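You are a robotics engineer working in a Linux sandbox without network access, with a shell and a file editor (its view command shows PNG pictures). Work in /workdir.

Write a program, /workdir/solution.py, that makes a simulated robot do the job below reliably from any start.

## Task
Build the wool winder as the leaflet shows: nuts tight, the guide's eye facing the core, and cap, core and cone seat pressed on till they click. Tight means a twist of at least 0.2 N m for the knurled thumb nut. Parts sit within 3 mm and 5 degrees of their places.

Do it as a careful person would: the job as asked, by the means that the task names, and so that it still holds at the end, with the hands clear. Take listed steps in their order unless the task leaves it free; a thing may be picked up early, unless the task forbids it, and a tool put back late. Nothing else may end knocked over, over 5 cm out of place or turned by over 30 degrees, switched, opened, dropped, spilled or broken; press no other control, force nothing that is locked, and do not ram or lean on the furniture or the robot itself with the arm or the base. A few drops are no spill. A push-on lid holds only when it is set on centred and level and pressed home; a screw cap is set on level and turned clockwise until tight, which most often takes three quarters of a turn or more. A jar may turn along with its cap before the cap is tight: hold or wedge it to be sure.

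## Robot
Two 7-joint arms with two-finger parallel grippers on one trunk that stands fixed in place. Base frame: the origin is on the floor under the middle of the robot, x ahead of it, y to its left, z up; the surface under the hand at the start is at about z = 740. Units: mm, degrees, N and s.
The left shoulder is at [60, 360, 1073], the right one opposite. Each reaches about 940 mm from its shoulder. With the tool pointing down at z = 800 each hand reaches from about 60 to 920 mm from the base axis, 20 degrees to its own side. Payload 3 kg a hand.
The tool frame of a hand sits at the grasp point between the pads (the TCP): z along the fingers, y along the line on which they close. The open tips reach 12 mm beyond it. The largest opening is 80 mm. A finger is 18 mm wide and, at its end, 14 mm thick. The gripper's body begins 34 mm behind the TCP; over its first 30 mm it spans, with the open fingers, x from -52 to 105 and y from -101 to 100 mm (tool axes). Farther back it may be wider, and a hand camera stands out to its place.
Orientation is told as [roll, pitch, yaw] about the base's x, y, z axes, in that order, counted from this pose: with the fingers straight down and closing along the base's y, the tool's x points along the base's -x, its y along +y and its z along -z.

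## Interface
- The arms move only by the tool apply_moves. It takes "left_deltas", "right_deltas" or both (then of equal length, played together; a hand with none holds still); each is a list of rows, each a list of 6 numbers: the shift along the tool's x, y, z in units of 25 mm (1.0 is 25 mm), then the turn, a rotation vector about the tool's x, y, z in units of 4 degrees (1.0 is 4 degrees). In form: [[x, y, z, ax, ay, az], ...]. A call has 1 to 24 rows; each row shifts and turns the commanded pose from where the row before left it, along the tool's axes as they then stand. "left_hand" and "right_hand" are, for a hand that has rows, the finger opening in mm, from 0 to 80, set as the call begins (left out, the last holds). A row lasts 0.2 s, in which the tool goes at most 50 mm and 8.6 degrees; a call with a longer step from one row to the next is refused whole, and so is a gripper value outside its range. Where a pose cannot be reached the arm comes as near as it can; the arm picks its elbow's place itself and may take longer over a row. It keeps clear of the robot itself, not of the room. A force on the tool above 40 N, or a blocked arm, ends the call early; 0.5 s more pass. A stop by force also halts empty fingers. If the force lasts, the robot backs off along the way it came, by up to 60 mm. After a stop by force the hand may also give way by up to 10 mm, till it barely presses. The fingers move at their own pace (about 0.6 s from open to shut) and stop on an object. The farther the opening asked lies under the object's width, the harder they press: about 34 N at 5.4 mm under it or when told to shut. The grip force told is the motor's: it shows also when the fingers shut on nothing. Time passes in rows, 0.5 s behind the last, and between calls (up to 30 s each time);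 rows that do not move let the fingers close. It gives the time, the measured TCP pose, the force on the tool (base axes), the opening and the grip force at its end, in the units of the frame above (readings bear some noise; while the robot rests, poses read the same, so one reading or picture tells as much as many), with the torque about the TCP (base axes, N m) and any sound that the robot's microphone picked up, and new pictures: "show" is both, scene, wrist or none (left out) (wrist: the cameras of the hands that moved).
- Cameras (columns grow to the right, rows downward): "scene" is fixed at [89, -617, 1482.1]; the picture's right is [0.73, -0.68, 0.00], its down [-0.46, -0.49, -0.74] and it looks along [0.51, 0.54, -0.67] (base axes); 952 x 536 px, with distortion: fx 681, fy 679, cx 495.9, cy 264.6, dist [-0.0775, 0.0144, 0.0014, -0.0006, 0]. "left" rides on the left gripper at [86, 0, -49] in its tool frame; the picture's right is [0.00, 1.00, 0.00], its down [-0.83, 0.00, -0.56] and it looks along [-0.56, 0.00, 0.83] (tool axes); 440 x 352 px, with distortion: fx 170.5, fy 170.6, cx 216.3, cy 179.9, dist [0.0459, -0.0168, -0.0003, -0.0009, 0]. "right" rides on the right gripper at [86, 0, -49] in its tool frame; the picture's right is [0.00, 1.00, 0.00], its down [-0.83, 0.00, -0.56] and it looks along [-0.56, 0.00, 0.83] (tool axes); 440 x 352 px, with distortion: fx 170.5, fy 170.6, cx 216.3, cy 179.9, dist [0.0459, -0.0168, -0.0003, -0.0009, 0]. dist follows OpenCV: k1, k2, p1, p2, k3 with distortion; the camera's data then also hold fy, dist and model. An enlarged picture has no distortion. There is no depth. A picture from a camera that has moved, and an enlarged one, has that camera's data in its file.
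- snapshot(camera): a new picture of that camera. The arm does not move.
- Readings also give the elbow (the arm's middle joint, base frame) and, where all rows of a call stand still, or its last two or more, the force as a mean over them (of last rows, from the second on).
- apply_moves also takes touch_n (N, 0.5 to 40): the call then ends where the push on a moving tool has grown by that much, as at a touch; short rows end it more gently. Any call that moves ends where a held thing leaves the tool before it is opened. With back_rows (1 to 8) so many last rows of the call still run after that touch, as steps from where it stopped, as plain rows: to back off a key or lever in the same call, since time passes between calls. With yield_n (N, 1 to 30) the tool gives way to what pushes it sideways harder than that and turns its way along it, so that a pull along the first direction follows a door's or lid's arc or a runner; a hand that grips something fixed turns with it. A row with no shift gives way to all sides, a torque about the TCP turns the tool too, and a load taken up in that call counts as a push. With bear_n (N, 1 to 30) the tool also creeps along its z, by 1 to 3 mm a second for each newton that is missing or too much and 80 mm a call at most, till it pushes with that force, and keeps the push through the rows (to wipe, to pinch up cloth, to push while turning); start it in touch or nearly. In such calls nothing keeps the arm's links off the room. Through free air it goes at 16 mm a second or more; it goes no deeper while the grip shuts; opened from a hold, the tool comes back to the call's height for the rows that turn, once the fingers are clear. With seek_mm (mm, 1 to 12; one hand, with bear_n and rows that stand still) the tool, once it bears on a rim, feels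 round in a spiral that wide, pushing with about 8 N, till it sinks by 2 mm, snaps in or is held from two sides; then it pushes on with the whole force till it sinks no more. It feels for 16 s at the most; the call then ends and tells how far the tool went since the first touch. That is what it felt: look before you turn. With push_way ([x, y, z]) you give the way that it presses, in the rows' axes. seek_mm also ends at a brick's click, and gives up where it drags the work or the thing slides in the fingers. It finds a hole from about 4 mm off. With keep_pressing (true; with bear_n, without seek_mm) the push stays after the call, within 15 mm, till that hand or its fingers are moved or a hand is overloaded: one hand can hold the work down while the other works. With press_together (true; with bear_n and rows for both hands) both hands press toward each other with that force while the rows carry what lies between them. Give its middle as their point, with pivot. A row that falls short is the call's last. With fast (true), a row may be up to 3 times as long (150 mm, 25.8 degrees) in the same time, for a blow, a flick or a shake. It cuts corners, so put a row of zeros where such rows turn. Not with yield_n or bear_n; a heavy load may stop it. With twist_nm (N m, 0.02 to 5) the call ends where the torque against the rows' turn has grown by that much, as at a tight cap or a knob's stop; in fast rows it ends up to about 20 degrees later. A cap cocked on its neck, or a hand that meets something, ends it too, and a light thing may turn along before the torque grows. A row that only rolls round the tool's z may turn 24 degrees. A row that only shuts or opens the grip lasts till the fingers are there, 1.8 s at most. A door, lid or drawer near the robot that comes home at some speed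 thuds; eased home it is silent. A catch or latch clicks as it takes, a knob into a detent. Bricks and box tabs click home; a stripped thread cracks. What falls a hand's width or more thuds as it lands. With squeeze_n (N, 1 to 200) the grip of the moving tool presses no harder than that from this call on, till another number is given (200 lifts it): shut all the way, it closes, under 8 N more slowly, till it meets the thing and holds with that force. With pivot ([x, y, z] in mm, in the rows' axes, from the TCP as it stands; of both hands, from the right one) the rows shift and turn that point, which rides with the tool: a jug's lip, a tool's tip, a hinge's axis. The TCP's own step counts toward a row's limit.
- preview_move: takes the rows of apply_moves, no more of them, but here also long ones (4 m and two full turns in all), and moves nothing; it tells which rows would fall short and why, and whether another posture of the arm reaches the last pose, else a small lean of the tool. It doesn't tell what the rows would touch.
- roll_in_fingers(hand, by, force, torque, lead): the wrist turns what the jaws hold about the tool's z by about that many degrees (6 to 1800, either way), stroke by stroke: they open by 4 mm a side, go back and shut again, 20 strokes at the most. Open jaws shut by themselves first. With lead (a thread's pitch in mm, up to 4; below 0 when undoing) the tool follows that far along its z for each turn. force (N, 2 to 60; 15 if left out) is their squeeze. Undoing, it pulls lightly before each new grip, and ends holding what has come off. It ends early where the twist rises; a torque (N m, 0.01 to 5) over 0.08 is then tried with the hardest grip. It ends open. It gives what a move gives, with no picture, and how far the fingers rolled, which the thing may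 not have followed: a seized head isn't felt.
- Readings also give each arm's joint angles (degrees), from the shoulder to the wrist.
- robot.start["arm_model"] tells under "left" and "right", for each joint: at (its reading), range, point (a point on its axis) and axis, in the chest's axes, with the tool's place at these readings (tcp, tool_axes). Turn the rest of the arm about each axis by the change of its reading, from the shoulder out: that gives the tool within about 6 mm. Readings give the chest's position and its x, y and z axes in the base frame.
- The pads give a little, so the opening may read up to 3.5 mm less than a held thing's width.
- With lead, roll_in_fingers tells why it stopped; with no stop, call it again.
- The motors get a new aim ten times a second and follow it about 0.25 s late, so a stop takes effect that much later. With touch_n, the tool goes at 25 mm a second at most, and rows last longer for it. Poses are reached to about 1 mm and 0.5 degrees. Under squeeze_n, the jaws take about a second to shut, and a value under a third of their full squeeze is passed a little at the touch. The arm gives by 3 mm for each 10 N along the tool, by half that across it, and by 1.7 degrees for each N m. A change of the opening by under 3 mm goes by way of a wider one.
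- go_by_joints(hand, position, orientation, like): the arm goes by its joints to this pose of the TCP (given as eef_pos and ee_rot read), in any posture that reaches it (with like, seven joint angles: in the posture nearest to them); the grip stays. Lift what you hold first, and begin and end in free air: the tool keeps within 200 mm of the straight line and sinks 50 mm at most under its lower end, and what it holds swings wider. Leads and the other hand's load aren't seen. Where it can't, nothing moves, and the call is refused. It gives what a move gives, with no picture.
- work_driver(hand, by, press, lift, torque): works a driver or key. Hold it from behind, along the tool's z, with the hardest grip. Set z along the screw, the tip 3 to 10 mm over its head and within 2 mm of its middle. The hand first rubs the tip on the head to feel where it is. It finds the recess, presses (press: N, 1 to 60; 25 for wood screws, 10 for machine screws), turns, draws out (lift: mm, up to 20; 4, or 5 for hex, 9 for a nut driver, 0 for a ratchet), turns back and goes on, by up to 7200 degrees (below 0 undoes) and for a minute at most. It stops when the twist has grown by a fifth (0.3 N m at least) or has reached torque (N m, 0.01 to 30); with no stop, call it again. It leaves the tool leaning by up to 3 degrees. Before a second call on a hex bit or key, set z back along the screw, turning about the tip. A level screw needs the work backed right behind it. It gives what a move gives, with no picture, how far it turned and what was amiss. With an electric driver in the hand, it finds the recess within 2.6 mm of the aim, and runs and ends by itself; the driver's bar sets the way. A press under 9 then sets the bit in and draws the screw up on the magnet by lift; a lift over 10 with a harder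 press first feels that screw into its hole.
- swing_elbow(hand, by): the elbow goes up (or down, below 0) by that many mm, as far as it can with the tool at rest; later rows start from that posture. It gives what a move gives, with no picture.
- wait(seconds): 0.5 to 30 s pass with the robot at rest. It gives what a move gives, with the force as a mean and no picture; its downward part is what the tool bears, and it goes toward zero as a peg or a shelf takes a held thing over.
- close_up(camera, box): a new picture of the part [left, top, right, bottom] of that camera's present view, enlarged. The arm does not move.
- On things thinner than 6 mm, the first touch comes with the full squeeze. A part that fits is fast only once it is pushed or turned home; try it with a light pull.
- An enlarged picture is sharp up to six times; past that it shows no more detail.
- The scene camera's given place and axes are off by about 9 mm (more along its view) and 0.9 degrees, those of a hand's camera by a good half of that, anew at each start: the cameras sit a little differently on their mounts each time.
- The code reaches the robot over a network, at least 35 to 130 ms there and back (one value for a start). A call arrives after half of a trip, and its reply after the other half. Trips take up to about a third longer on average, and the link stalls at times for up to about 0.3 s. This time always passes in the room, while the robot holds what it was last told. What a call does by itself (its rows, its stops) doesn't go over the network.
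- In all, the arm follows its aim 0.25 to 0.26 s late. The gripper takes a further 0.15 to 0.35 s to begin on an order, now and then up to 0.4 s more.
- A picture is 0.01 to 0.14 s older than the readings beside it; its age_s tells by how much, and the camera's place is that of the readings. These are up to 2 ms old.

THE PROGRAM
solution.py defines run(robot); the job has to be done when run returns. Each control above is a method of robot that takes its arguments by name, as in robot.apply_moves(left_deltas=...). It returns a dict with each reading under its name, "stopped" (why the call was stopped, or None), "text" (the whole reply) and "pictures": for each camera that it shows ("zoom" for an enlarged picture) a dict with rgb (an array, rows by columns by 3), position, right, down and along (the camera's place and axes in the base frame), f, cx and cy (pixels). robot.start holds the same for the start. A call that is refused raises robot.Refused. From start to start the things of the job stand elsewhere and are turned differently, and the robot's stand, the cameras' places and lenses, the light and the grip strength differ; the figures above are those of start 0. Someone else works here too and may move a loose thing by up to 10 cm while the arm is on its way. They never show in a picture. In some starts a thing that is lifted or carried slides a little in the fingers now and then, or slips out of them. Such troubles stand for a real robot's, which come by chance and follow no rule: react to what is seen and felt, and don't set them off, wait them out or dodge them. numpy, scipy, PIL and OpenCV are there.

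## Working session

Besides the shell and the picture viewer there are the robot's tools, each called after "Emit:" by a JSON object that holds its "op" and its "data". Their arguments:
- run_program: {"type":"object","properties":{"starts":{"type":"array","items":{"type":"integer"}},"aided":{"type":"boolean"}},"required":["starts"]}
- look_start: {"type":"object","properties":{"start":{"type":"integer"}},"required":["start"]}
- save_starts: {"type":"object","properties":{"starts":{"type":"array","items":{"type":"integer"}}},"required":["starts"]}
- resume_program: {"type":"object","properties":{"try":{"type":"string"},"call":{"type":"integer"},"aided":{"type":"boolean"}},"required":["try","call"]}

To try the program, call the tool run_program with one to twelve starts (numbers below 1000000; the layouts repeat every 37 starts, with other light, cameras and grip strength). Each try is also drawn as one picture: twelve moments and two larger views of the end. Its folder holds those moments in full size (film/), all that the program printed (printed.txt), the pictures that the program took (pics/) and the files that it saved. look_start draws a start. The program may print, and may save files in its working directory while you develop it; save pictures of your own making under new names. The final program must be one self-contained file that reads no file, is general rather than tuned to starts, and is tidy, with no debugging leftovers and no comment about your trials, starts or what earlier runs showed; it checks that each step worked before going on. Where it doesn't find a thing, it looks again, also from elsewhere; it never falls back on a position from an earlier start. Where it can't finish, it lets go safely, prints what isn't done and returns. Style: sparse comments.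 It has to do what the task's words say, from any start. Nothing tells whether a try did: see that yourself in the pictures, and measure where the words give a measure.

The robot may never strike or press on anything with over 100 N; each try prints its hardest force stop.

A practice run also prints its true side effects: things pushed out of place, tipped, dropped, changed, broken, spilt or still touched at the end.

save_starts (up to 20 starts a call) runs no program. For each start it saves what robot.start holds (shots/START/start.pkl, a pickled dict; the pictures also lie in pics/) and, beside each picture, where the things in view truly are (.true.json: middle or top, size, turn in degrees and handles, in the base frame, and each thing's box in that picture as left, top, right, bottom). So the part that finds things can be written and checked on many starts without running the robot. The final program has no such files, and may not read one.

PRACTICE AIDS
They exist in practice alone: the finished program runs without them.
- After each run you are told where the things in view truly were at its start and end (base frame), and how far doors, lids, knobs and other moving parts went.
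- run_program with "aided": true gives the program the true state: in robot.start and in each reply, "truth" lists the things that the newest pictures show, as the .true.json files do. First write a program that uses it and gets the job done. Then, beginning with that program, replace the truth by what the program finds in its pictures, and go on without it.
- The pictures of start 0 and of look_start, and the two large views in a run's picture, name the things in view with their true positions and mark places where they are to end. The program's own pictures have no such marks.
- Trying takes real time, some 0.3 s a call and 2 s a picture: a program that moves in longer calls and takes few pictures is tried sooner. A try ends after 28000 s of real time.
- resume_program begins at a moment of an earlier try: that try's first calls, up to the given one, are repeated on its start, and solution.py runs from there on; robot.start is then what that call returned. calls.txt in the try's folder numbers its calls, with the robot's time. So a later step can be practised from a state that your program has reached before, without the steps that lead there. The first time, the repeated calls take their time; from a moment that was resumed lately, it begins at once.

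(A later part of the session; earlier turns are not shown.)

```bash
cd /workdir/dev; cat m_models.py m_vision.py
```

```text
# ---------------------------------------------------------------- the winder's parts

TABLE = 740.0
PLATE = 12.0
STUD_1, AXLE_A, AXLE_B, AXLE_C, STUD_2 = (-55, 0), (0, 0), (60.7, 0), (97.3, 0), (151.2, 0)
PEG, TENSION_STUD, SOCKET = (231.6, 0), (186.3, -65.3), (97.3, -70.3)
BASE_OUTLINE = rectangle(-84.1, 265.8, -94.8, 44.3)
COVER_OUTLINE = rectangle(-70.3, 166.4, -26.1, 26.1)
LABEL = rectangle(-58.9, 45.6, -84.5, -62.1)

# where the fingers can close: a line from z0 to z1, the width there and the ways to close
Hold = namedtuple('Hold', 'z0 z1 width at turns', defaults=((0, 0), tuple(range(0, 360, 15))))


class Kind:
    def __init__(self, name, shape, colours='', holds=(), count=1, period=0, tone=(0, 9), flips=False,
                 clarity=1.0, step=3.5, patch=None):
        self.name, self.shape, self.holds, self.count = name, shape, holds, count
        self.colours, self.trim = (names.split() for names in colours.partition('+')[::2])
        self.period, self.tone, self.flips, self.clarity = period, tone, flips, clarity
        self.round, self.patch = period < 180, patch or shape
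        self.corners, self.cloud = shape.corners, shape.cloud(step)
        self.middle = (self.corners.min(0) + self.corners.max(0)) / 2
        self.radius = np.linalg.norm(self.corners - self.middle, axis=1).max()
        self.height = self.corners[:, 2].max()
        sides = np.sort(np.ptp(self.corners, axis=0))
        self.areas = 0.6 * sides[0] * sides[1], sides[1] * sides[2]

    def resting(self, R, level=TABLE):
        return Pose([0, 0, level - (self.corners @ R[2]).min()], R)

    def mass(self):
        weights = [ConvexHull(piece).volume for piece in self.shape.pieces]
        return np.average([piece.mean(0) for piece in self.shape.pieces], 0, weights)

    def rests(self):
        """The ways in which it can lie on a flat surface, the usual one first."""
        hull, mass = ConvexHull(self.corners), self.mass
        ups = []
        for face, corners in zip(hull.equations, self.corners[hull.simplices]):
            foot = mass - face[:3] * (face[:3] @ mass + face[3])
            share = np.linalg.lstsq(np.r_[corners.T, [[1, 1, 1]]], np.r_[foot, 1], rcond=None)[0]
            up = np.array([np.hypot(*face[:2]), 0, -face[2]]) if self.round else -face[:3]
            if share.min() > -0.12 and all(angle_between(up, other) > 9 for other in ups):
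                ups.append(up)
        return [swing(up, UP) for up in sorted(ups, key=lambda up: -up[2]) if not (self.flips and up[2] < -0.5)]


def tube(radius, height, bore):
    return Shape().drum(radius, 0, height).ring(bore, height, n=24)


def gear(teeth, tip, hub, hexagon):
    shape = Shape().solid(polygon(tip - 2, 24), 0, 10)
    for k in range(teeth):
        Q = rot_z(360 * k / teeth)
        for side in (1, -1):
            shape.line(Q @ [tip - 3.2, side * 1.58, 10], Q @ [tip - 0.3, side * 0.83, 10], 2)
        shape.line(Q @ [tip, -0.83, 10], Q @ [tip, 0.83, 10], 1)
    if hexagon:
        return shape.drum(hub, 10, 32).prism(polygon(9.35, 6, phase=30), 32, 44).ring(4.05, 44, n=24)
    return shape.drum(hub, 10, 22).ring(4.05, 22, n=24)


def spring_shape():
    shape = tube(6.55, 17.6, 4.7)
    for k in range(5):
        shape.ring(6.55, 1.6 + 3.2 * k, n=18)
    return shape


def cover_shape():
    shape = Shape().prism(COVER_OUTLINE, 0, 6, 30)
    for at, r in ((STUD_1, 3.47), (AXLE_A, 11.57), (AXLE_B, 4.44), (AXLE_C, 11.57), (STUD_2, 3.47)):
        shape.ring(r, 6, at, 24)
    return shape


def crank_shape():
    knob = (44.3, 0)
    shape = tube(14.42, 23.9, 4.3).prism(rectangle(12, 51.6, -7.5, 7.5), 17.5, 23.2, 12)
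    shape.cone(5.6, 23.2, 10, 32, knob, 3).cone(10, 32, 10, 56.1, knob)
    return shape.cone(10, 56.1, 8, 57.5, knob, 2).ring(8, 57.5, knob, 24)


def guide_shape():
    shape = Shape().prism(rectangle(-7.45, 7.45, -7.45, 7.45), 18.7, 47.3, 12).cone(2.4, 47.3, 2.4, 90, n=24)
    return shape.prism(rectangle(-4.9, 4.9, -4.9, 4.9), 0, 18.7, 10).hoop(10.85, 5.4, 103.5)


def fittings_shape():
    shape = Shape().outline(LABEL, PLATE - 0.3, 20).solid(LABEL, PLATE - 1, PLATE - 0.6)
    for at, r, top in ((STUD_1, 3, 59.1), (AXLE_A, 4, 79.7), (AXLE_B, 4, 45.6), (AXLE_C, 4, 55.6),
                       (STUD_2, 3, 59.1), (PEG, 5, 25.2), (TENSION_STUD, 3, 75.1)):
        shape.cone(r, PLATE, r, top - 0.4, at, 12).ring(r - 1.15, top, at, 14)
    for at in (AXLE_A, AXLE_B, AXLE_C):
        shape.ring(6.85, 13.6, at, 20).solid(polygon(6.85, 10, at), PLATE, 13.4)
    shape.drum(10.9, PLATE, 23.7, TENSION_STUD).prism(rectangle(-11, 11, -11, 11) + SOCKET, PLATE, 29.6)
    shape.outline(rectangle(-5.35, 5.35, -5.35, 5.35) + SOCKET, 29.6)
    return shape.solid(rectangle(-108, -84, -39, -11), 0, 8).solid(rectangle(266, 290, -39, -11), 0, 8)


def rack_shape():
    shape = Shape().prism(rectangle(-30.1, 30.1, -20.3, 147), 0, 7, 20).prism(rectangle(-11, 11, -11, 11), 7, 25)
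    shape.drum(2.4, 7, 20, (0, 39), 12).drum(3.65, 7, 28, (0, 80.5), 12)
    return shape.prism(rectangle(-14, 14, 121, 130.5), 7, 24)


def stand_shape():
    shape = Shape().solid(rectangle(-28, 132, -5, 5), 0, 14)
    return shape.solid(rectangle(-34.5, -21.5, -35, 35), 0, 14).solid(rectangle(125.5, 138.5, -35, 35), 0, 14)


def leaflet_shape():
    shape = Shape()
    shape.pieces.append(np.r_[at_height(rectangle(-212, 212, -2, 200), 0),
                              at_height(rectangle(-212, 212, 130, 200), 275)])
    return shape


BLACK, GREY, WHITE = (0, 0.62), (0.35, 1.6), (0.7, 9)
WHITE_GEAR = Kind('white gear', gear(36, 37.85, 11, True), 'plain', [Hold(11, 32, 22)], period=60, tone=WHITE)
YELLOW_GEAR = Kind('yellow gear', gear(24, 25.8, 9, False), 'yellow', [Hold(11, 22, 18), Hold(0, 10, 51)],
                   period=15)
ORANGE_GEAR = Kind('orange gear', gear(12, 13.8, 11, True), 'red wood', [Hold(11, 32, 22), Hold(0, 10, 27)], period=60)
SPACER = Kind('spacer', tube(8, 25, 3.45), 'plain', [Hold(0, 25, 16)], 2, tone=BLACK, flips=True)
COVER = Kind('gear cover', cover_shape(), 'plain', [Hold(0, 6, 52.2, (u, 0), (0, 180)) for u in (48, 36, 60, 24, 76)],
             period=360, tone=WHITE, flips=True, step=5)
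NUT = Kind('thumb nut', Shape().cone(7.6, 0, 7.6, 5.2, n=3).ring(7.6, 0).ring(3.1, 0, n=24).drum(13.35, 5.2, 16.2)
           .ring(3.3, 16.2, n=24), 'plain', [Hold(5.2, 16.2, 26.5)], 3, tone=GREY)
CRANK = Kind('crank', crank_shape(), 'red + plain', [Hold(0, 24, 29), Hold(32, 56, 20, (44.3, 0))], period=360)
PLATTER = Kind('platter', Shape().drum(14.25, 0, 12.5).drum(26.9, 12.5, 20.85).drum(11.45, 20.85, 38.6)
               .cone(11.45, 38.6, 9.25, 41.3, n=2).ring(9.25, 41.3), 'plain',
               [Hold(22, 38.6, 23), Hold(0, 12, 28.5), Hold(12.5, 20.85, 54)], tone=BLACK)
CAP = Kind('axle cap', Shape().drum(8.95, 0, 13).cone(8.95, 13, 5, 16, n=3).ring(5, 16, n=24), 'plain',
           [Hold(0, 13, 18)], tone=BLACK)
CORE = Kind('core', Shape().drum(26, 0, 7.9).drum(16.9, 7.9, 20.1).cone(16.9, 20.1, 14.45, 80.4, n=20)
            .ring(14.45, 80.4).cone(14.45, 80.4, 12, 82, n=1), 'teal',
            [Hold(55, 80, 30), Hold(9, 40, 33.5), Hold(0, 7.9, 52)])
DISC = Kind('tension disc', Shape().solid(polygon(6, 12), 0, 9.05).drum(14, 1.2, 7.85).ring(3.55, 9.1, n=24),
            'plain', [Hold(1.2, 7.85, 28)], 2, tone=WHITE, flips=True)
SPRING = Kind('tension spring', spring_shape(), 'plain', [Hold(0, 17.6, 13)], tone=GREY, flips=True,
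              clarity=0.7)
CONE = Kind('cone seat', Shape().drum(25, 0, 15.2).cone(25, 15.2, 23, 26.4, n=5).cone(23, 26.4, 14.45, 35.75, n=5)
            .ring(14.45, 35.75), 'plain', [Hold(0, 18, 50)], tone=GREY, clarity=0.8)
GUIDE = Kind('yarn guide', guide_shape(), 'green + plain',
             [Hold(91, 116, 5.4, (0, 0), (0, 180)), Hold(19, 47, 15, (0, 0), (0, 90, 180, 270))], period=180,
             patch=Shape().solid(rectangle(-7.45, 7.45, -7.45, 7.45), 18.7, 47.3))
SOCKET_RIM = Kind('socket', Shape().outline(polygon(9.75, 6, phase=30), 0, 14).solid(polygon(14, 6), 1, 2), period=60)
FITTINGS = fittings_shape()
BASE = Kind('base', fittings_shape().outline(BASE_OUTLINE, PLATE - 0.8, 60).solid(BASE_OUTLINE, 0, PLATE - 0.6),
            'blue', period=360, step=4)
RACK = Kind('rack', rack_shape(), 'wood', period=360, step=5)
STAND = Kind('stand', stand_shape(), 'wood', period=360, step=5)
LEAFLET = Kind('leaflet', leaflet_shape(), 'plain blue teal green red yellow wood', period=360, step=5)
WALL = Kind('wall', Shape().solid(rectangle(-950, 950, 200, 215), 699, 700), step=5)
PARTS = (WHITE_GEAR, YELLOW_GEAR, ORANGE_GEAR, SPACER, COVER, NUT, CRANK, PLATTER, CAP, CORE, DISC, SPRING, CONE,
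         GUIDE)


def alikes(kind):
    return next((group for group in ((NUT, DISC), (SPACER, CAP, SPRING)) if kind in group), (kind,))


class Seat:
    """A part's place on the base: its height there, and the height at which it first meets the work."""

    def __init__(self, kind, at, height, entry, finish=None, drop=0.0):
        self.kind, self.at, self.height, self.entry, self.finish, self.drop = kind, at, height, entry, finish, drop
        self.thing, self.done = None, False

    def covers(self, other):
        under_cover = other.at[1] == 0 and other.at != PEG
        return self.height > other.height and (self.at == other.at or other.height <= 37 <= self.height
                                               and under_cover and self.at[1] == 0)


def leaflet_steps():
    return [Seat(WHITE_GEAR, AXLE_A, 14, 79.7), Seat(YELLOW_GEAR, AXLE_B, 14, 45.6), Seat(ORANGE_GEAR, AXLE_C, 14, 55.6),
            Seat(SPACER, STUD_1, 12, 59.1), Seat(SPACER, STUD_2, 12, 59.1), Seat(COVER, AXLE_A, 37, 79.7),
            Seat(NUT, STUD_1, 43, 59.1, 'screw'), Seat(NUT, STUD_2, 43, 59.1, 'screw'),
            Seat(CRANK, AXLE_A, 46, 79.7), Seat(PLATTER, AXLE_C, 46, 58),
            Seat(CAP, AXLE_A, 70.5, 79.7, 'press'), Seat(CORE, AXLE_C, 67, 87.3, 'press'),
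            Seat(DISC, TENSION_STUD, 24, 75.1, drop=6.5), Seat(DISC, TENSION_STUD, 33, 75.1),
            Seat(SPRING, TENSION_STUD, 42, 75.1), Seat(NUT, TENSION_STUD, 59.6, 75.1, 'screw'),
            Seat(CONE, PEG, 12, 25.2, 'press'), Seat(GUIDE, SOCKET, 12, 29.6)]


# the gear whose turn decides how a part must be turned, and the part's step: a tooth or a side of the hexagon
KEYED = {YELLOW_GEAR: (WHITE_GEAR, 15), ORANGE_GEAR: (YELLOW_GEAR, 30), CRANK: (WHITE_GEAR, 60),
         PLATTER: (ORANGE_GEAR, 60)}
TOOTH = {WHITE_GEAR: 10, YELLOW_GEAR: 15, ORANGE_GEAR: 30}


# ---------------------------------------------------------------- pictures

# log(red / green) and log(blue / green) of each colour, with the table's as the camera's white balance
TABLE_CHROMA = np.array([-0.25, -0.21])
CHROMAS = [('table', -0.25, -0.21), ('table', -0.43, -0.38), ('plain', 0.0, 0.0), ('plain', 0.0, -0.1),
           ('blue', -0.3, 0.24), ('blue', -0.55, 0.35), ('teal', -0.8, 0.0), ('teal', -1.3, 0.02),
           ('green', -0.85, -0.75), ('yellow', 0.2, -1.15), ('yellow', 0.3, -1.7), ('red', 0.9, -0.7),
           ('red', 0.65, -0.15), ('red', 1.2, -0.2), ('wood', 0.28, -0.5)]
COLOURS = ['table', 'blue', 'plain', 'teal', 'green', 'yellow', 'red', 'wood']
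FAINT = 0.25
WIDE = (4, 3, 2, 1.4, 0.9, 0.6)


def chroma_of(rgb):
    soft = cv2.GaussianBlur(rgb.astype(np.float32), (0, 0), 0.8) + 5
    return np.log(soft[..., ::2] / soft[..., 1:2]), soft.mean(2)


class Camera:
    """What is known of a hand's camera: how it sits on its mount and how it shows the table."""

    def __init__(self):
        self.mount, self.tint, self.light = np.zeros(7), np.zeros(2), 140.0

    def balance(self, views):
        chroma, light = (np.concatenate(x) for x in zip(*(chroma_of(view.rgb[::2, ::2]) for view in views)))
        green = (chroma[..., 0] < -0.08) & (chroma[..., 1] < -0.04) & (light > 50)
        if green.any():
            self.tint, self.light = np.median(chroma[green], 0) - TABLE_CHROMA, np.median(light[green])


class View:
    """A picture without distortion and the camera that took it."""

    def __init__(self, picture, camera, hand):
        self.rgb, self.camera, self.hand = np.ascontiguousarray(picture['rgb']), camera, hand
        self.f, self.c = picture['f'], np.array([picture['cx'], picture['cy']])
        axes = Rotation.from_matrix(np.c_[picture['right'], picture['down'], picture['along']])
        self.given = Pose(picture['position'], axes.as_matrix())
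        self.size = np.array(self.rgb.shape[1::-1])
        self.blockers = [hand]
        self.soft = cv2.GaussianBlur(np.sqrt(self.rgb.astype(np.float32) + 12), (0, 0), 0.9)
        self.update()

    def update(self):
        mount = self.camera.mount
        self.pose = self.given @ Pose(mount[:3], turn(mount[3:6]))
        self.focal = self.f * (1 + mount[6] / 100)

    def sorted(self):
        """Each pixel's colour, its brightness as a share of the table's around it, and whether it is bluish."""
        chroma, light = chroma_of(self.rgb)
        chroma -= self.camera.tint.astype(np.float32)
        nearest = np.argmin([(chroma[..., 0] - a) ** 2 + (chroma[..., 1] - b) ** 2 for _, a, b in CHROMAS], 0)
        names = np.array([COLOURS.index(name) for name, _, _ in CHROMAS], np.uint8)[nearest]
        table = ((names == COLOURS.index('table')) & (light > 35)).astype(np.float32)
        weight, total = (cv2.blur(x, (151, 151)) for x in (table, table * light))
        tone = light * (weight + 0.01) / (total + 0.008 * self.camera.light)
        names[(tone < 0.3) & (names <= COLOURS.index('blue'))] = COLOURS.index('plain')
        return names, tone, (chroma[..., 1] - chroma[..., 0] > 0.13) & (tone > 0.5)

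    def grain(self):
        """The way of the edge at each pixel, as a doubled angle, with a length under one."""
        gx, gy = (cv2.Sobel(self.soft, -1, a, 1 - a, scale=1 / 8) for a in (1, 0))
        xx, yy, xy = (gx * gx).sum(2), (gy * gy).sum(2), (gx * gy).sum(2)
        return np.dstack([xx - yy, 2 * xy]) / (xx + yy + FAINT ** 2)[..., None]

    def mask(self, *colours):
        return np.isin(COLOURS, colours)[self.sorted[0]]

    def project(self, points):
        q = (np.asarray(points, float) - self.pose.p) @ self.pose.R
        scale = self.focal / np.maximum(q[..., 2], 1.0)
        return np.stack([q[..., 0] * scale + self.c[0], q[..., 1] * scale + self.c[1]], -1)

    def rays(self, pixels):
        d = (np.asarray(pixels, float) - self.c) / self.focal
        return np.concatenate([d, np.ones_like(d[..., :1])], -1) @ self.pose.R.T

    def on_level(self, pixels, z):
        d = self.rays(pixels)
        return self.pose.p + d * (z - self.pose.p[2]) / np.minimum(d[..., 2:], -1e-3)

    def scale(self, point):
        """Pixels per mm at a point."""
        return self.focal / max((point - self.pose.p) @ self.pose.axis, 1.0)

    def inside(self, pixels, border=2):
        return ((pixels >= border) & (pixels <= self.size - 1 - border)).all(-1)

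    def shows(self, points, border=2):
        """The share of these points that lie in the picture."""
        return self.inside(self.project(points), border).mean()

    def sees(self, points):
        """The share of these points that lie in the picture and behind nothing."""
        seen = self.inside(self.project(points))
        for shape, pose in self.blockers:
            seen[seen] = ~shape.hides(pose.inv(points[seen]), pose.inv(self.pose.p), 0.3)
        return seen.mean()

    def showing(self, mask):
        """This view with a mask for its picture."""
        view = copy.copy(self)
        view.soft = cv2.GaussianBlur(np.dstack([mask * np.float32(3)] * 3), (0, 0), 1.2)
        return view

    def silhouette(self, shape, pose):
        mask = np.zeros(self.size[::-1], np.uint8)
        pixels = (np.clip(self.project(pose(shape.corners)), -2e4, 2e4) * 16).astype(np.int32)
        for piece in np.split(pixels, np.cumsum([len(piece) for piece in shape.pieces[:-1]], dtype=int)):
            cv2.fillConvexPoly(mask, cv2.convexHull(piece), 1, shift=4)
        return mask.view(bool)


class Edges:
    """Where a picture should show the edges of a shape, and what it shows across them."""

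    STEP = 0.5

    def __init__(self, view, shape, pose):
        eye = pose.inv(view.pose.p)
        points, tangents = shape.edges(eye)
        world = pose(points)
        pixels = view.project(world)
        along = view.project(world + tangents @ pose.R.T * 0.1) - pixels
        self.scale = view.scale(world.mean(0))
        keep = view.inside(pixels, 3) & (np.linalg.norm(along, axis=1) > 0.025 * self.scale)
        keep[keep] = ~shape.hides(points[keep], eye)
        for other, place in view.blockers:
            keep[keep] = ~other.hides(place.inv(world[keep]), place.inv(view.pose.p), 0.3)
        self.view, self.points = view, points[keep]
        self.world, self.pixels, self.normals = world[keep], pixels[keep], unit(along[keep][:, ::-1] * [1, -1])
        self.offsets = self.strength = self.ridge = None

    def support(self, shifts=((0, 0, 0),)):
        """For each shift, how well the picture's edges follow the shape's: about 0 for chance, 1 at best."""
        if len(self.points) < 8:
            return np.zeros(len(shifts))
        some = slice(None, None, len(self.points) // 200 + 1)
        view, (nx, ny) = self.view, self.normals[some].T
        points, shifts = np.float32(view.pose.inv(self.world[some])), np.float32(np.array(shifts) @ view.pose.R)
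        x, y, z = (points[:, i] + shifts[:, [i]] for i in range(3))
        x, y = (np.float32(view.focal) * q / z + np.float32(c) for q, c in zip((x, y), view.c))
        grain = cv2.remap(view.grain, x, y, cv2.INTER_LINEAR).reshape(len(shifts), -1)
        return grain @ np.float32(np.c_[nx * nx - ny * ny, 2 * nx * ny]).ravel() / len(points)

    def sample(self, reach):
        half = int(max(reach * self.scale, 3) / self.STEP) + 2
        self.offsets = np.arange(-half, half + 1) * self.STEP
        steps = np.arange(-half - 1, half + 2) * self.STEP
        x, y = (np.float32(self.pixels[:, [i]] + steps * self.normals[:, [i]]) for i in (0, 1))
        nx, ny = np.float32(self.normals.T[..., None])
        profile = sum(cv2.remap(self.view.soft, x + k * ny, y - k * nx, cv2.INTER_CUBIC,
                                borderMode=cv2.BORDER_REPLICATE) for k in (-1.6, 0, 1.6)) / 3
        self.strength = s = np.sqrt((profile[:, 2:] - profile[:, :-2]) ** 2 @ np.ones(3, np.float32))
        self.ridge = np.zeros_like(s)
        self.ridge[:, 1:-1] = np.sqrt(s[:, 1:-1]) * ((s[:, 1:-1] >= s[:, :-2]) & (s[:, 1:-1] > s[:, 2:]))
        return self

    def shift(self, pose):
        return ((self.view.project(pose(self.points)) - self.pixels) * self.normals).sum(1)

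    def peaks(self, around, spread):
        """For each point the offset of the best edge near an offset, and its weight."""
        s = self.strength
        merit = self.ridge * np.exp(-0.5 * ((self.offsets - around[:, None]).astype(np.float32) / spread) ** 2)
        k = np.clip(merit.argmax(1), 1, s.shape[1] - 2)
        i = np.arange(len(k))
        a, b, c = s[i, k - 1], s[i, k], s[i, k + 1]
        offset = self.offsets[k] + self.STEP * np.clip((c - a) / np.maximum(2 * (2 * b - a - c), 1e-6), -1, 1)
        return offset, b ** 2 / (b ** 2 + FAINT ** 2) * (self.ridge[i, k] > 0)


def support(views, kind, pose):
    edges = [Edges(view, kind.shape, pose) for view in views]
    return sum(e.support()[0] * len(e.points) for e in edges) / max(sum(len(e.points) for e in edges), 1)


def snap(view, kind, poses, radius, ways=((1, 0, 0), (0, 1, 0))):
    """The pose, among these and their shifts along two ways, whose edges the picture shows best."""
    step = max(1.5 / view.scale(poses[0](kind.middle)), radius / 24)
    count = int(radius / step)
    grid = (np.indices((2 * count + 1,) * 2).reshape(2, -1).T - count) * step
    grid = grid[np.hypot(*grid.T) <= radius]
    shifts, toll = grid @ np.array(ways, float), 0.03 * (grid ** 2).sum(1) / max(radius, 1) ** 2
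    scores = np.array([Edges(view, kind.shape, pose).support(shifts) - toll for pose in poses])
    i, k = np.unravel_index(scores.argmax(), scores.shape)
    return poses[i].shifted(shifts[k])


def adjust(views, shape, place, spreads, reaches, x=None):
    """Fits the argument of place, which gives the shape's pose, to the edges in the views."""
    prior = 1 / np.array(spreads, float) ** 2
    x = np.zeros(len(prior)) if x is None else x
    for reach in reaches:
        pose = place(x)
        edges = [e.sample(2 * reach) for e in (Edges(view, shape, pose) for view in views) if len(e.points)]
        if not edges:
            break
        J = np.array([np.concatenate([e.shift(pose) for e in edges])
                      for pose in map(place, x + 0.02 * np.eye(len(x)))]).T / 0.02
        counts = [len(e.points) for e in edges]
        scale = np.repeat([e.scale for e in edges], counts)
        noise = np.maximum(0.3 * scale, 1.2) * max(reach, 1)
        d = np.zeros(len(x))
        for _ in range(4):
            now = np.split(J @ d, np.cumsum(counts)[:-1])
            offset, weight = np.hstack([e.peaks(c, max(reach * e.scale, 1.2)) for e, c in zip(edges, now)])
            weight = weight / (noise * (1 + ((offset - J @ d) / np.maximum(reach * scale / 2, 0.6)) ** 2)) ** 2
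            d = np.linalg.solve(J.T @ (J * weight[:, None]) + np.diag(prior), J.T @ (weight * offset) - prior * x)
        x = x + d
    place(x)
    return x


def refine(views, kind, pose, spreads, axes=np.eye(3), reaches=(1.6, 0.9, 0.6)):
    """Fits a pose; the spreads tell how far it may shift along the axes and turn about them."""
    middle = pose(kind.middle)

    def place(x):
        vector = axes @ x[3:]
        if not kind.period:
            vector = vector - pose.axis * (vector @ pose.axis)
        return pose.turned(vector, middle).shifted(axes @ x[:3])

    return place(adjust(views, kind.shape, place, spreads, reaches))


def spins(kind, pose, step=2.0, span=None):
    """The pose turned about the part's own axis, in steps."""
    span = kind.period if span is None else span
    return [pose @ Pose(R=rot_z(a)) for a in np.arange(-span / 2, span / 2 + 0.1, step)]


def centre_of(mask):
    x, y, w, h = cv2.boundingRect(mask.view(np.uint8))
    m = cv2.moments(mask[y:y + h + 1, x:x + w + 1].astype(np.uint8), True)
    return np.array([m['m10'], m['m01']]) / max(m['m00'], 1) + [x, y]


class Blob:
    """A patch of a part's main colour; where the picture is not 'telling', a part could hide."""

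    def __init__(self, view, mask, telling):
        self.view, self.mask, self.telling = view, mask, telling | mask
        self.centre, self.area = centre_of(mask), np.count_nonzero(mask)

    def shown(self, kind, pose):
        return self.view.silhouette(kind.patch, pose) & self.telling

    def overlap(self, kind, pose):
        whole = self.view.silhouette(kind.patch, pose)
        shown = whole & self.telling
        share = np.count_nonzero(shown) / max(np.count_nonzero(whole), 1)
        return np.count_nonzero(shown & self.mask) / np.count_nonzero(shown | self.mask) * min(1, 0.3 + share)

    def place(self, kind, pose):
        """The pose shifted on its level till the part covers the patch."""
        middle = pose(kind.middle)
        aim = self.view.on_level(self.centre, middle[2])
        pose = pose.shifted(aim - middle)
        for _ in range(2):
            shown = self.shown(kind, pose)
            if shown.any():
                pose = pose.shifted(aim - self.view.on_level(centre_of(shown), middle[2]))
        return pose

    def fits_tone(self, kind):
        tone = np.percentile(self.view.sorted[1][self.mask], 60)
        return float(np.clip(1 - 3 * max(kind.tone[0] - tone, tone - kind.tone[1]), 0.3, 1))


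def disc_of(radius):
    return cv2.getStructuringElement(cv2.MORPH_ELLIPSE, (2 * int(radius) + 1,) * 2)
```

```bash
cd /workdir/dev; cat m_arm.py; cat exp5.py; cat tdrop.py; cat drops.py; cat dbg.py | head -60; cat hook.py
```

```text
# ---------------------------------------------------------------- the arms

LENS = Pose([86, 0, -49], np.array([[0, 1, 0], [-0.829, 0, -0.559], [-0.559, 0, 0.829]]).T)
STRETCH = 711.0
ROLLS = (-197.0, 107.0)


class Trouble(Exception):
    """A step did not work; it may be tried again."""


class Slipped(Trouble):
    pass


class Blocked(Trouble):
    pass


def note(*words):
    pass


@functools.lru_cache(None)
def fingers(opening):
    shape, h = Shape(), opening / 2
    for side in (1, -1):
        tip = rectangle(-9, 9, side * h, side * (h + 14.5))
        knuckle = rectangle(-10.5, 10.5, side * (h + 9), side * (h + 27.5))
        shape.solid(tip, -8, 12).solid(knuckle, -34, -22)
        shape.pieces.append(np.r_[at_height(knuckle, -22), at_height(tip, -8)])
    return shape


PALM = (Shape().solid(rectangle(-23, 23, -101, 101), -70, -34).solid(rectangle(-32, 32, -101, 101), -100, -55)
        .solid(rectangle(-56, -23, -17, 17), -90, -50).solid(rectangle(68, 116, -23, 23), -97, -44)
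        .solid(rectangle(23, 68, -20, 20), -100, -62))
WRIST = (Shape().solid(polygon(52, 12), -170, -100).solid(rectangle(-35, 35, -95, 95), -165, -100)
         .solid(polygon(75, 12), -280, -170))
HAND_CLOUD = np.r_[PALM.cloud(8), WRIST.cloud(25)]
HAND_CLOUD = HAND_CLOUD[np.maximum(PALM.distance(HAND_CLOUD), -HAND_CLOUD[:, 2] - 101) > -1]
# balls that fill the wrist's bend and the forearm's end: outward from the tool's axis, aside, toward the elbow
BEND = np.array([(88, 10, 0), (88, -35, 0), (88, -80, 0), (78, 35, 0), (60, -100, 0), (105, -45, 0), (88, -20, 70)])
UNDERSIDE = np.r_[at_height(polygon(16, 4), -52), at_height(polygon(40, 9), -35)]
FINGER_CLOUD = np.r_[fingers(0).cloud(4.5), fingers(0).corners]
FINGER_CLOUD = FINGER_CLOUD[np.abs(FINGER_CLOUD[:, 1]) > 3]


def hand_cloud(opening):
    return np.r_[FINGER_CLOUD + np.sign(FINGER_CLOUD) * [0, opening / 2, 0], HAND_CLOUD]


def pointing_down(p, yaw=0.0, pitch=0.0):
    return Pose(p, rot_z(yaw) @ turn([0, pitch, 0]) @ TOOL_DOWN)


def backed(tool, by):
    return tool.shifted(-tool.axis * by)


def stacked(poses):
    return np.array([pose.p for pose in poses]), np.array([pose.R for pose in poses])


class Arm:
    def __init__(self, robot, side):
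        self.robot, self.side, self.sign = robot, side, 1 if side == 'left' else -1
        self.shoulder = np.array([60.0, 360.0 * self.sign, 1073.0])
        self.park = pointing_down([430, 480 * self.sign, 1030])
        self.camera, self.optics = Camera(), robot.start['pictures'][side]
        self.load = self.grip = self.base = None
        self.clicks = 0
        self.read(robot.start)
        self.aim, self.held_width = self.pose, 0.0

    def read(self, reply):
        def reading(name):
            return reply[f'{self.side}_{name}']

        R = Rotation.from_euler('xyz', reading('ee_rot'), degrees=True).as_matrix() @ TOOL_DOWN
        self.pose, self.joints = Pose(reading('eef_pos'), R), list(reading('joint angles'))
        self.force, self.torque = np.array(reading('contact_force')), np.array(reading('wrist_torque'))
        self.width, self.text, self.stopped = reading('gripper_width'), reply['text'], reply['stopped']
        heard = str(reply.get('heard'))
        self.clicks += heard.count('snap') - heard.count('pop')
        if self.load:
            self.load.pose = self.pose @ self.grip

    def posture(self, p, R):
        """How far the arm is stretched and its last joint is turned with the tool at these poses."""
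        z = R[..., 2]
        back = self.shoulder - (p - 207 * z)
        along = (back * z).sum(-1)
        stretch = np.hypot(np.linalg.norm(back - along[..., None] * z, axis=-1) - 88, along)
        back = back + 150 * UP
        roll = self.sign * np.degrees(np.arctan2((back * R[..., 1]).sum(-1), (back * R[..., 0]).sum(-1)))
        return stretch, wrap(roll + 45) - 45

    def wrist(self, p, R):
        """Points under the wrist's bend, with the tool at these poses."""
        z = R[..., 2]
        back = unit(self.shoulder + 150 * UP - (p - 207 * z))
        aside = unit(np.cross(z, back))
        centres = BEND @ np.stack([np.cross(aside, z), aside, back], -2) + (p - 207 * z)[..., None, :]
        return (centres[..., None, :] + UNDERSIDE).reshape(*p.shape[:-1], -1, 3)

    def strain(self, p, R, give=0.0):
        """Zero for easy poses, more near the arm's limits, infinite beyond them."""
        stretch, roll = self.posture(p, R)
        room = np.minimum(roll - ROLLS[0], ROLLS[1] - roll) - 20 * np.hypot(R[..., 0, 2], R[..., 1, 2])
        cost = np.maximum(stretch - 685, 0) / 12 + np.maximum(30 - room, 0) / 15
        return np.where((stretch < STRETCH) & (stretch > 230) & (room > -give), cost, np.inf)

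    def effort(self, goal):
        """Roughly the seconds that it takes to get to a pose."""
        rolls = self.posture(*stacked([self.aim, goal]))[1]
        return max(norm(goal.p - self.aim.p) / 240, abs(rolls[1] - rolls[0]) / 42) / 3

    def glide(self, a, b):
        """Poses from a to b, rolling the way that the last joint allows."""
        lean = turn_of(swing(a.axis, b.axis))
        spin = Pose(R=(turn(lean) @ a.R).T @ b.R).yaw
        options = []
        for angle in (spin, spin - np.copysign(360, spin)):
            count = int(max(norm(b.p - a.p) / 8, np.hypot(angle, norm(lean)) / 2.5)) + 2
            poses = [Pose(a.p + t * (b.p - a.p), turn(t * lean) @ a.R @ rot_z(t * angle))
                     for t in np.linspace(0, 1, count)]
            options.append((np.abs(np.diff(self.posture(*stacked(poses))[1])).max() > 90, abs(angle), poses))
        return min(options, key=lambda option: option[:2])[2]

    def rows(self, path, mm, degrees):
        """Rows along a path, none longer than given; a pose given twice is a stop at a corner."""
        rows, last, spent = [], self.aim, 0.0

        def step_to(pose):
            nonlocal last, spent
            rows.append(np.r_[last.inv(pose.p) / 25, turn_of(last.R.T @ pose.R) / 4].tolist())
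            last, spent = pose, 0.0

        for a, b in zip([self.aim] + path, path):
            vector = turn_of(a.R.T @ b.R)
            length, done = max(norm(b.p - a.p) / mm, norm(vector) / degrees), 0.0
            while spent + length - done > 1:
                done += 1 - spent
                step_to(Pose(a.p + (b.p - a.p) * done / length, a.R @ turn(vector * done / length)))
            spent += length - done
            if a is b and spent:
                step_to(b)
                step_to(b)
        step_to(path[-1])
        return rows

    def play(self, rows, opening=None, **options):
        """Plays rows; tells whether they ran to their end."""
        if opening is not None:
            options[f'{self.side}_hand'] = float(np.clip(opening, 0, 80))
        for i in range(0, len(rows), 24):
            self.read(self.robot.apply_moves(**{f'{self.side}_deltas': rows[i:i + 24]}, **options))
            for row in np.array(rows[i:i + 24]):
                self.aim = self.aim @ Pose(row[:3] * 25, turn(row[3:] * 4))
            cut_short = bool(self.stopped) or 'out of reach' in self.text
            if 'on the row' in self.text:
                self.aim = Pose(self.pose.p, self.aim.R if not np.any(np.array(rows)[:, 3:]) else self.pose.R)
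            elif cut_short or 'bear_n' in options or 'yield_n' in options:
                self.aim = self.pose
            if self.load and self.width < max(self.held_width - 5, 2):
                raise Slipped(f'the {self.load.kind.name} left the fingers')
            if cut_short:
                return False
        return True

    def go(self, path, opening=None, mm=48.0, degrees=8.3, **options):
        path = path if isinstance(path, list) else [path]
        return self.play(self.rows(path, mm, degrees), opening, **options)

    def pause(self, rows=1, opening=None, **options):
        return self.play([[0.0] * 6] * rows, opening, **options)

    def roll(self, angle, step=24.0, **options):
        count = int(abs(angle) / step) + 1
        return self.play([[0.0] * 5 + [float(angle) / count / 4]] * count, **options)

    def tighten(self, angle, torque):
        """Turns a nut by an angle at most, with the hardest grip; tells whether the twist rose to this torque."""
        self.read(self.robot.roll_in_fingers(hand=self.side, by=int(angle), force=60, torque=torque, lead=1.0))
        note('  tighten', torque, [x for x in self.text.split('\n') if x.startswith(('fingers', 'stopped', 'heard'))])
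        self.rebase()
        return 'torque asked' in (self.stopped or '')

    def rebase(self):
        """Counts the next move from where the tool is, so that it makes up for the error so far."""
        self.aim = self.pose

    @property
    def wound(self):
        return abs(self.joints[0]) > 110 or max(abs(self.joints[2]), abs(self.joints[4])) > 70

    def unwind(self):
        """Goes by the joints to the parking place, with the elbow straight up."""
        like = [18.0 * self.sign, -25.0, 0.0, 148.0, 0.0, 57.0, 18.0 * self.sign]
        self.read(self.robot.go_by_joints(hand=self.side, position=self.park.p.tolist(), orientation=[0.0] * 3, like=like))
        self.rebase()

    def would_reach(self, *goals):
        path = [pose for a, b in zip((self.aim,) + goals, goals) for pose in self.glide(a, b)]
        stops = [self.aim] + path[len(path) % 20 or 1::len(path) // 20 + 1] + path[-1:]
        rows = [np.r_[a.inv(b.p) / 25, turn_of(a.R.T @ b.R) / 4].tolist() for a, b in zip(stops, stops[1:])]
        return 'would fall short' not in self.robot.preview_move(**{f'{self.side}_deltas': rows})['text']

    def picture(self, box):
        reply = self.robot.close_up(camera=self.side, box=[int(x) for x in box])
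        return View(reply['pictures']['zoom'], self.camera, (fingers(round(self.width)), self.pose))

    def look(self, points, margin=8.0):
        """An enlarged picture that holds these points."""
        q = (self.pose @ LENS @ Pose(self.camera.mount[:3], turn(self.camera.mount[3:6]))).inv(points)
        depth = np.maximum(q[:, 2:], 20)
        flat = q[:, :2] / depth
        r2 = np.minimum((flat ** 2).sum(1, keepdims=True), 2)
        f, (k1, k2) = self.optics['f'], self.optics['dist'][:2]
        pixels = f * flat * (1 + k1 * r2 + k2 * r2 ** 2) + [self.optics['cx'], self.optics['cy']]
        size = np.array(self.optics['rgb'].shape[1::-1])
        low, high = (np.clip(x, 0, size) for x in (pixels.min(0), pixels.max(0)))
        extent = size * np.clip(((high - low + 2 * f * margin / depth.mean()) / size).max(), 1 / 5.5, 1)
        corner = np.clip((low + high - extent) / 2, 0, size - extent)
        return self.picture(np.r_[corner, corner + extent])
import os
_start=int(os.getcwd().split('start')[-1])
_rng=np.random.default_rng(_start)
_PLAN={0:{3:(-70+55+30,-20),6:(85,0),9:(-66,0),10:(125-97+0,0),12:(-160,65),14:(-186,-8)},
       1:{4:(-136,-15),7:(-121,0),8:(20,-45),11:(-60,-60),13:(-40,10),15:(-60,65),17:(-30,5)},
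       2:{1:(-45,-10),6:(25,0),8:(35,0),10:(33,0),12:(-20,-10),15:(-156,65),16:(-40,-40)}}[_start%3]
_aim=Job.aim
def _dropping(self,arm,seat,goal,check=True):
    goal=_aim(self,arm,seat,goal,check)
    i=self.seats.index(seat)
    if i in _PLAN:
        d=np.r_[np.array(_PLAN.pop(i))+_rng.normal(0,3,2),0];w=self.world;thing=arm.load
        pose=goal.shifted(w.base.pose.R@d);tool=pose@arm.grip.inv
        tool=tool.raised(14-w.terrain().gap(tool(np.r_[hand_cloud(arm.width+25),arm.grip(thing.kind.cloud)])))
        w.travel(arm,tool);note('DROP',thing.kind.name,thing.centre,w.base.pose.inv(thing.centre))
        arm.load=None;arm.play([[0.]*6]*3,min(arm.held_width+25,80));arm.load=thing
        raise Slipped('dropped on purpose')
    return goal
Job.aim=_dropping
from dbg import *
from dbg import _restore,_KINDS
D=pickle.load(open('drops.pkl','rb'));robot=Still('023_start51')
def setup(x,count=2):
    j=Job(robot);_restore(j,x['state']);w=j.world;kind=_KINDS[x['kind']]
    for a in w.arms:
        if a.load: w.things.remove(a.load)
        a.load=None
    V=[]
    for side,r,p,i,seen in x['reads'][:count]:
        a=w.arms[side=='right'];a.read(r);V.append(View({**p,'rgb':cv2.imdecode(p['rgb'],1)},a.camera,(fingers(round(a.width)),a.pose)));V[-1].n=i
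    return j,w,kind,np.array(x['truth']['centre']),V
def chosen(): return [(i,x) for i,x in enumerate(D) if len(sys.argv)<2 or str(i) in sys.argv[1:]]
if __name__=='__main__':
  for i,x in chosen():
    j,w,kind,c,V=setup(x);t0=time.process_time();s=''
    for vs in (V[:1],V):
        S=[t for t in w.sightings(vs,alikes(kind),True) if not any(o.accounts_for(t) for o in w.parts())];U=[]
        for t in S:
            if all(norm(t.centre-u.centre)>25 for u in U) and t.scores[t.kind]>0.3:U.append(t)
        s+=' | '+' '.join('%.2f/%.2f@%.0f'%(t.scores[t.kind],t.scores[t.kind]/t.blob.fits_tone(t.kind)-t.blob.overlap(t.kind,t.pose)/2,norm(t.centre-c)) for t in U[:4])
    print(i,kind.name,s,' %.0fs'%(time.process_time()-t0),flush=True)
"collects the slips: state, later pictures and the truth"
from dbg import *
import re,os
from dbg import _KINDS
out=pickle.load(open('drops.pkl','rb')) if os.path.exists('drops.pkl') else []
for pat in sys.argv[1:]:
  for d in sorted(glob.glob(f'/workdir/runs/{pat}*')):
    run=os.path.basename(d);L=None;kind=None
    if any(x['run']==run for x in out):continue
    N=open(d+'/notes.txt').read().split('\n')
    for a,l in enumerate(N):
        m=re.match(r'\[(\d+) \S+ == fit (.*)',l)
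        if m:kind=m[2]
        m=re.match(r'\[(\d+) \S+ TROUBLE Slipped',l)
        if not m or kind=='gear cover':continue
        L=L or calls(run);n=int(m[1]);side='left' if any('left' in k for k in L[n][1]) else 'right';p=np.array(L[n][2][side+'_eef_pos'])
        st=pickle.load(open(d+f'/state_{n}.pkl','rb'));K=_KINDS[kind]
        known=[Pose(*t[1])(_KINDS[t[0]].middle) for i,t in enumerate(st['things']) if t[0]==kind and i not in [x[5] for x in st['arms']]]
        end=next((int(re.match(r'\[(\d+)',x)[1]) for x in N[a+1:] if ' grasp ' in x and ' '+kind in x and any(' search ' in y for y in N[a:N.index(x)])),len(L))
        T=None
        for i in range(n+2,min(end+1,len(L))):
            for t in L[i][2].get('truth') or []:
                if NAMES.get(t['name'],CONE if 'cone' in t['name'] else None) is K and all(norm(c-t['centre'])>8 for c in known) and T is None and norm((p-t['centre'])[:2])<250: T=t
        s=next((int(re.match(r'\[(\d+)',x)[1]) for x in N[a+1:] if ' search '+kind in x),None)
        if T is None or s is None: print(run,n,kind,'no truth or search');continue
        st2=pickle.load(open(d+f'/state_{max(int(f[6:-4]) for f in os.listdir(d) if f.startswith("state_") and int(f[6:-4])<=s)}.pkl','rb'))
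        reads=[];last=None
        for i in range(s,min(end,s+120)):
            if L[i][0] in('apply_moves','go_by_joints'):last=L[i][2]
            if L[i][0]=='close_up' and last:
                t=[t for t in L[i][2].get('truth') or [] if t['name']==T['name'] and norm(np.array(t['centre'])-T['centre'])<4]
                reads.append((L[i][1]['camera'],{k:v for k,v in last.items() if k not in('pictures','truth')},L[i][2]['pictures']['zoom'],i,bool(t)))
        base=Pose(*[t[1] for t in st['things'] if t[0]=='base'][0])
        out.append(dict(run=run,n=n,kind=kind,state=st2,truth=T,reads=reads[:24],drop=p))
        print(len(out)-1,run,n,kind,'at',base.inv(np.array(T['centre'])).round(),'tilt',T['tilt'],'from drop %.0f'%norm((p-T['centre'])[:2]),'views',len(reads))
pickle.dump(out,open('drops.pkl','wb'))
import pickle,sys,time,glob
from sol import *
from mont import mont
np.set_printoptions(precision=2,suppress=True,linewidth=170)
PAL=dict(table=(90,140,90),plain=(255,255,255),blue=(255,80,0),teal=(255,255,0),green=(0,255,0),yellow=(0,255,255),red=(0,0,255),wood=(0,120,200))
def labels(v):
    n,t=v.sorted[:2];im=np.zeros(v.rgb.shape,np.uint8)
    for k,c in PAL.items():im[n==COLOURS.index(k)]=c
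    im[(n==2)&(t<.62)]=(0,0,0);return im
def draw(v,items,z=1,im=None):
    im=cv2.resize(v.rgb[...,::-1] if im is None else im,None,fx=z,fy=z,interpolation=cv2.INTER_CUBIC)
    for shape,pose in items:
        e=Edges(v,shape,pose)
        for p in e.pixels: cv2.circle(im,tuple((((p+.5)*z-.5)*8).astype(int)),8,(255,0,255),-1,cv2.LINE_AA,3)
    return im
def load(run): return pickle.load(open(glob.glob(f'/workdir/runs/{run}')[0]+'/log.pkl','rb'))
def calls(run):
    f=open(sorted(glob.glob(f'/workdir/runs/{run}'))[-1]+'/log.pkl','rb');out=[]
    while True:
        try: out.append(pickle.load(f))
        except Exception: return out
def opened(r):
    r=dict(r);r['pictures']={n:{**p,'rgb':cv2.imdecode(p['rgb'],1)} for n,p in r['pictures'].items()};return r
class End(BaseException): pass
class Replay:
    replayed=True
    class Refused(Exception):pass
    def __init__(s,run,stop=10**9):
        s.L=calls(run);s.start=opened(s.L[0][2]);s.n=0;s.clock=0;s.stop=stop
    def __getattr__(s,name):
        def call(**k):
            s.n+=1
            if s.n>=min(len(s.L),s.stop): raise End()
            if name=='preview_move' and s.L[s.n][0]!=name: s.n-=1;return {'text':''}
            while s.L[s.n][0]!=name and (name=='close_up' or s.L[s.n][0]=='preview_move'): s.n+=1
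            if s.L[s.n][0]!=name:
                s.n-=1;m=s.n
                while s.L[m][0] not in('apply_moves','start'):m-=1
                return opened(s.L[m][2])
            r=s.L[s.n][2];s.clock=r.get('clock',s.clock);return opened(r)
        return call
NAMES={'large white gear':WHITE_GEAR,'yellow gear':YELLOW_GEAR,'small orange gear':ORANGE_GEAR,'black spacer':SPACER,'gear cover':COVER,'red crank':CRANK,'black platter':PLATTER,'yarn guide':GUIDE,'white tension disc':DISC,'tension spring':SPRING,'black axle cap':CAP,'teal core':CORE,'knurled thumb nut':NUT}
def truths(L):
    out=[]
    for n,k,r in L:
        for t in r.get('truth') or []:
            kind=NAMES.get(t['name'],CONE if 'cone' in t['name'] else None)
            if kind and not any(k is kind and norm(c-t['centre'])<3 for k,c,_ in out): out.append((kind,np.array(t['centre']),t))
    return out
def compare(w,L):
    T=truths(L);bad=[];err=[]
    for kind,c,t in T:
        x=min(w.parts(),key=lambda x:norm(x.centre-c));d=norm(x.centre-c)
        if x.kind is not kind: bad.append(f'{kind.name} as {x.kind.name}'+str({k.name[:9]:round(float(v),2) for k,v in x.scores.items()}))
        if d>(7 if kind is CRANK else 3.5): bad.append(f'{kind.name}{c} off {d:.0f}')
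        elif kind is not CRANK: err.append(d)
    print(len(T),'true',len(w.parts()),'found; mean err %.2f max %.2f'%(np.mean(err),np.max(err)),'min score',np.round(min(t.scores[t.kind] or 9 for t in w.parts()),2),bad)

import sol
_h=open('/workdir/dev/hook.py').read();exec(_h[_h.index('_KINDS = '):_h.index('def _saving')])


# ---- development hook
import pickle as _pickle, time as _time, traceback as _tb
np.set_printoptions(precision=2, suppress=True, linewidth=200)
class _Logged:
    def __init__(s, robot):
        s._r, s.start, s.Refused, s.log, s.clock = robot, robot.start, robot.Refused, open('log.pkl', 'wb'), robot.start['clock']
        s.truth = {}
        s._put('start', {}, robot.start)
    def _put(s, name, k, r):
        r = dict(r)
        r['pictures'] = {n: {**p, 'rgb': cv2.imencode('.png', np.ascontiguousarray(p['rgb']))[1]} for n, p in (r.get('pictures') or {}).items()}
        _pickle.dump((name, k, r), s.log); s.log.flush()
    def __getattr__(s, name):
        def call(**k):
            r = getattr(s._r, name)(**k)
            s.clock = r.get('clock', s.clock); s.n = s.__dict__.get('n', 0) + 1
            s._put(name, k, r)
            return r
        return call
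_notes = open('notes.txt', 'w') if __name__ != 'sol' else None
def _fmt(w):
    if isinstance(w, (float, np.floating)): return round(float(w), 2)
    if isinstance(w, (tuple, list)): return '(' + ' '.join(str(_fmt(x)) for x in w) + ')'
    return w
def note(*words):
    print('[%d %.0fs]' % (ROBOT.__dict__.get('n', 0), ROBOT.clock), *map(_fmt, words), file=_notes, flush=True)
cv2.setNumThreads(1)
_KINDS = {k.name: k for k in PARTS + (BASE, LEAFLET, WALL, RACK, STAND)}
def _state(job):
    w = job.world; P = lambda p: p and (p.p, p.R)
    return dict(things=[(t.kind.name, P(t.pose), {k.name: v for k, v in t.scores.items()}, t.seat and job.seats.index(t.seat)) for t in w.things],
                done=[s.done for s in job.seats], table=w.table,
                arms=[(vars(a.camera), P(a.base), P(a.aim), P(a.pose), a.width, a.load and w.things.index(a.load), P(a.grip), a.held_width) for a in w.arms])
def _restore(job, st, live=False):
    w = job.world; P = lambda p: p and Pose(*p)
    w.things, w.table, w.surveyed = [], st['table'], True
    for name, pose, scores, seat in st['things']:
        t = Thing(_KINDS[name], P(pose)); t.scores = {_KINDS[k]: v for k, v in scores.items()}; w.things.append(t)
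        if seat is not None: t.seat = job.seats[seat]; t.seat.thing = t
    for s, d in zip(job.seats, st['done']): s.done = d
    w.base, w.rack = w.parts(BASE)[0], w.parts(RACK)[0]
    for a, (cam, base, aim, pose, width, load, grip, held) in zip(w.arms, st['arms']):
        vars(a.camera).update(cam); a.base = P(base)
        if not live: a.aim, a.pose, a.width = P(aim), P(pose), width
        a.load, a.grip, a.held_width = (None if load is None else w.things[load]), P(grip), held
def _saving(f):
    def g(self, *a, **k):
        if type(ROBOT).__name__ != 'Replay':
            _pickle.dump(_state(self), open('state_%d.pkl' % ROBOT.__dict__.get('n', 0), 'wb'))
        if f.__name__ != 'recover': note('==', f.__name__, a[0].kind.name)
        return f(self, *a, **k)
    return g
for _n in ('fit', 'press', 'screw', 'recover'): setattr(Job, _n, _saving(getattr(Job, _n)))
_run = run
def run(robot):
    global ROBOT
    ROBOT = robot if type(robot).__name__ == 'Replay' else _Logged(robot)
    t = _time.process_time()
    try:
        _run(ROBOT)
    except Exception:
        if type(robot).__name__ == 'Replay': raise
        note(_tb.format_exc()); print(_tb.format_exc()[-600:])
    print('cpu %.0f s, clock %.0f s' % (_time.process_time() - t, ROBOT.clock))
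```

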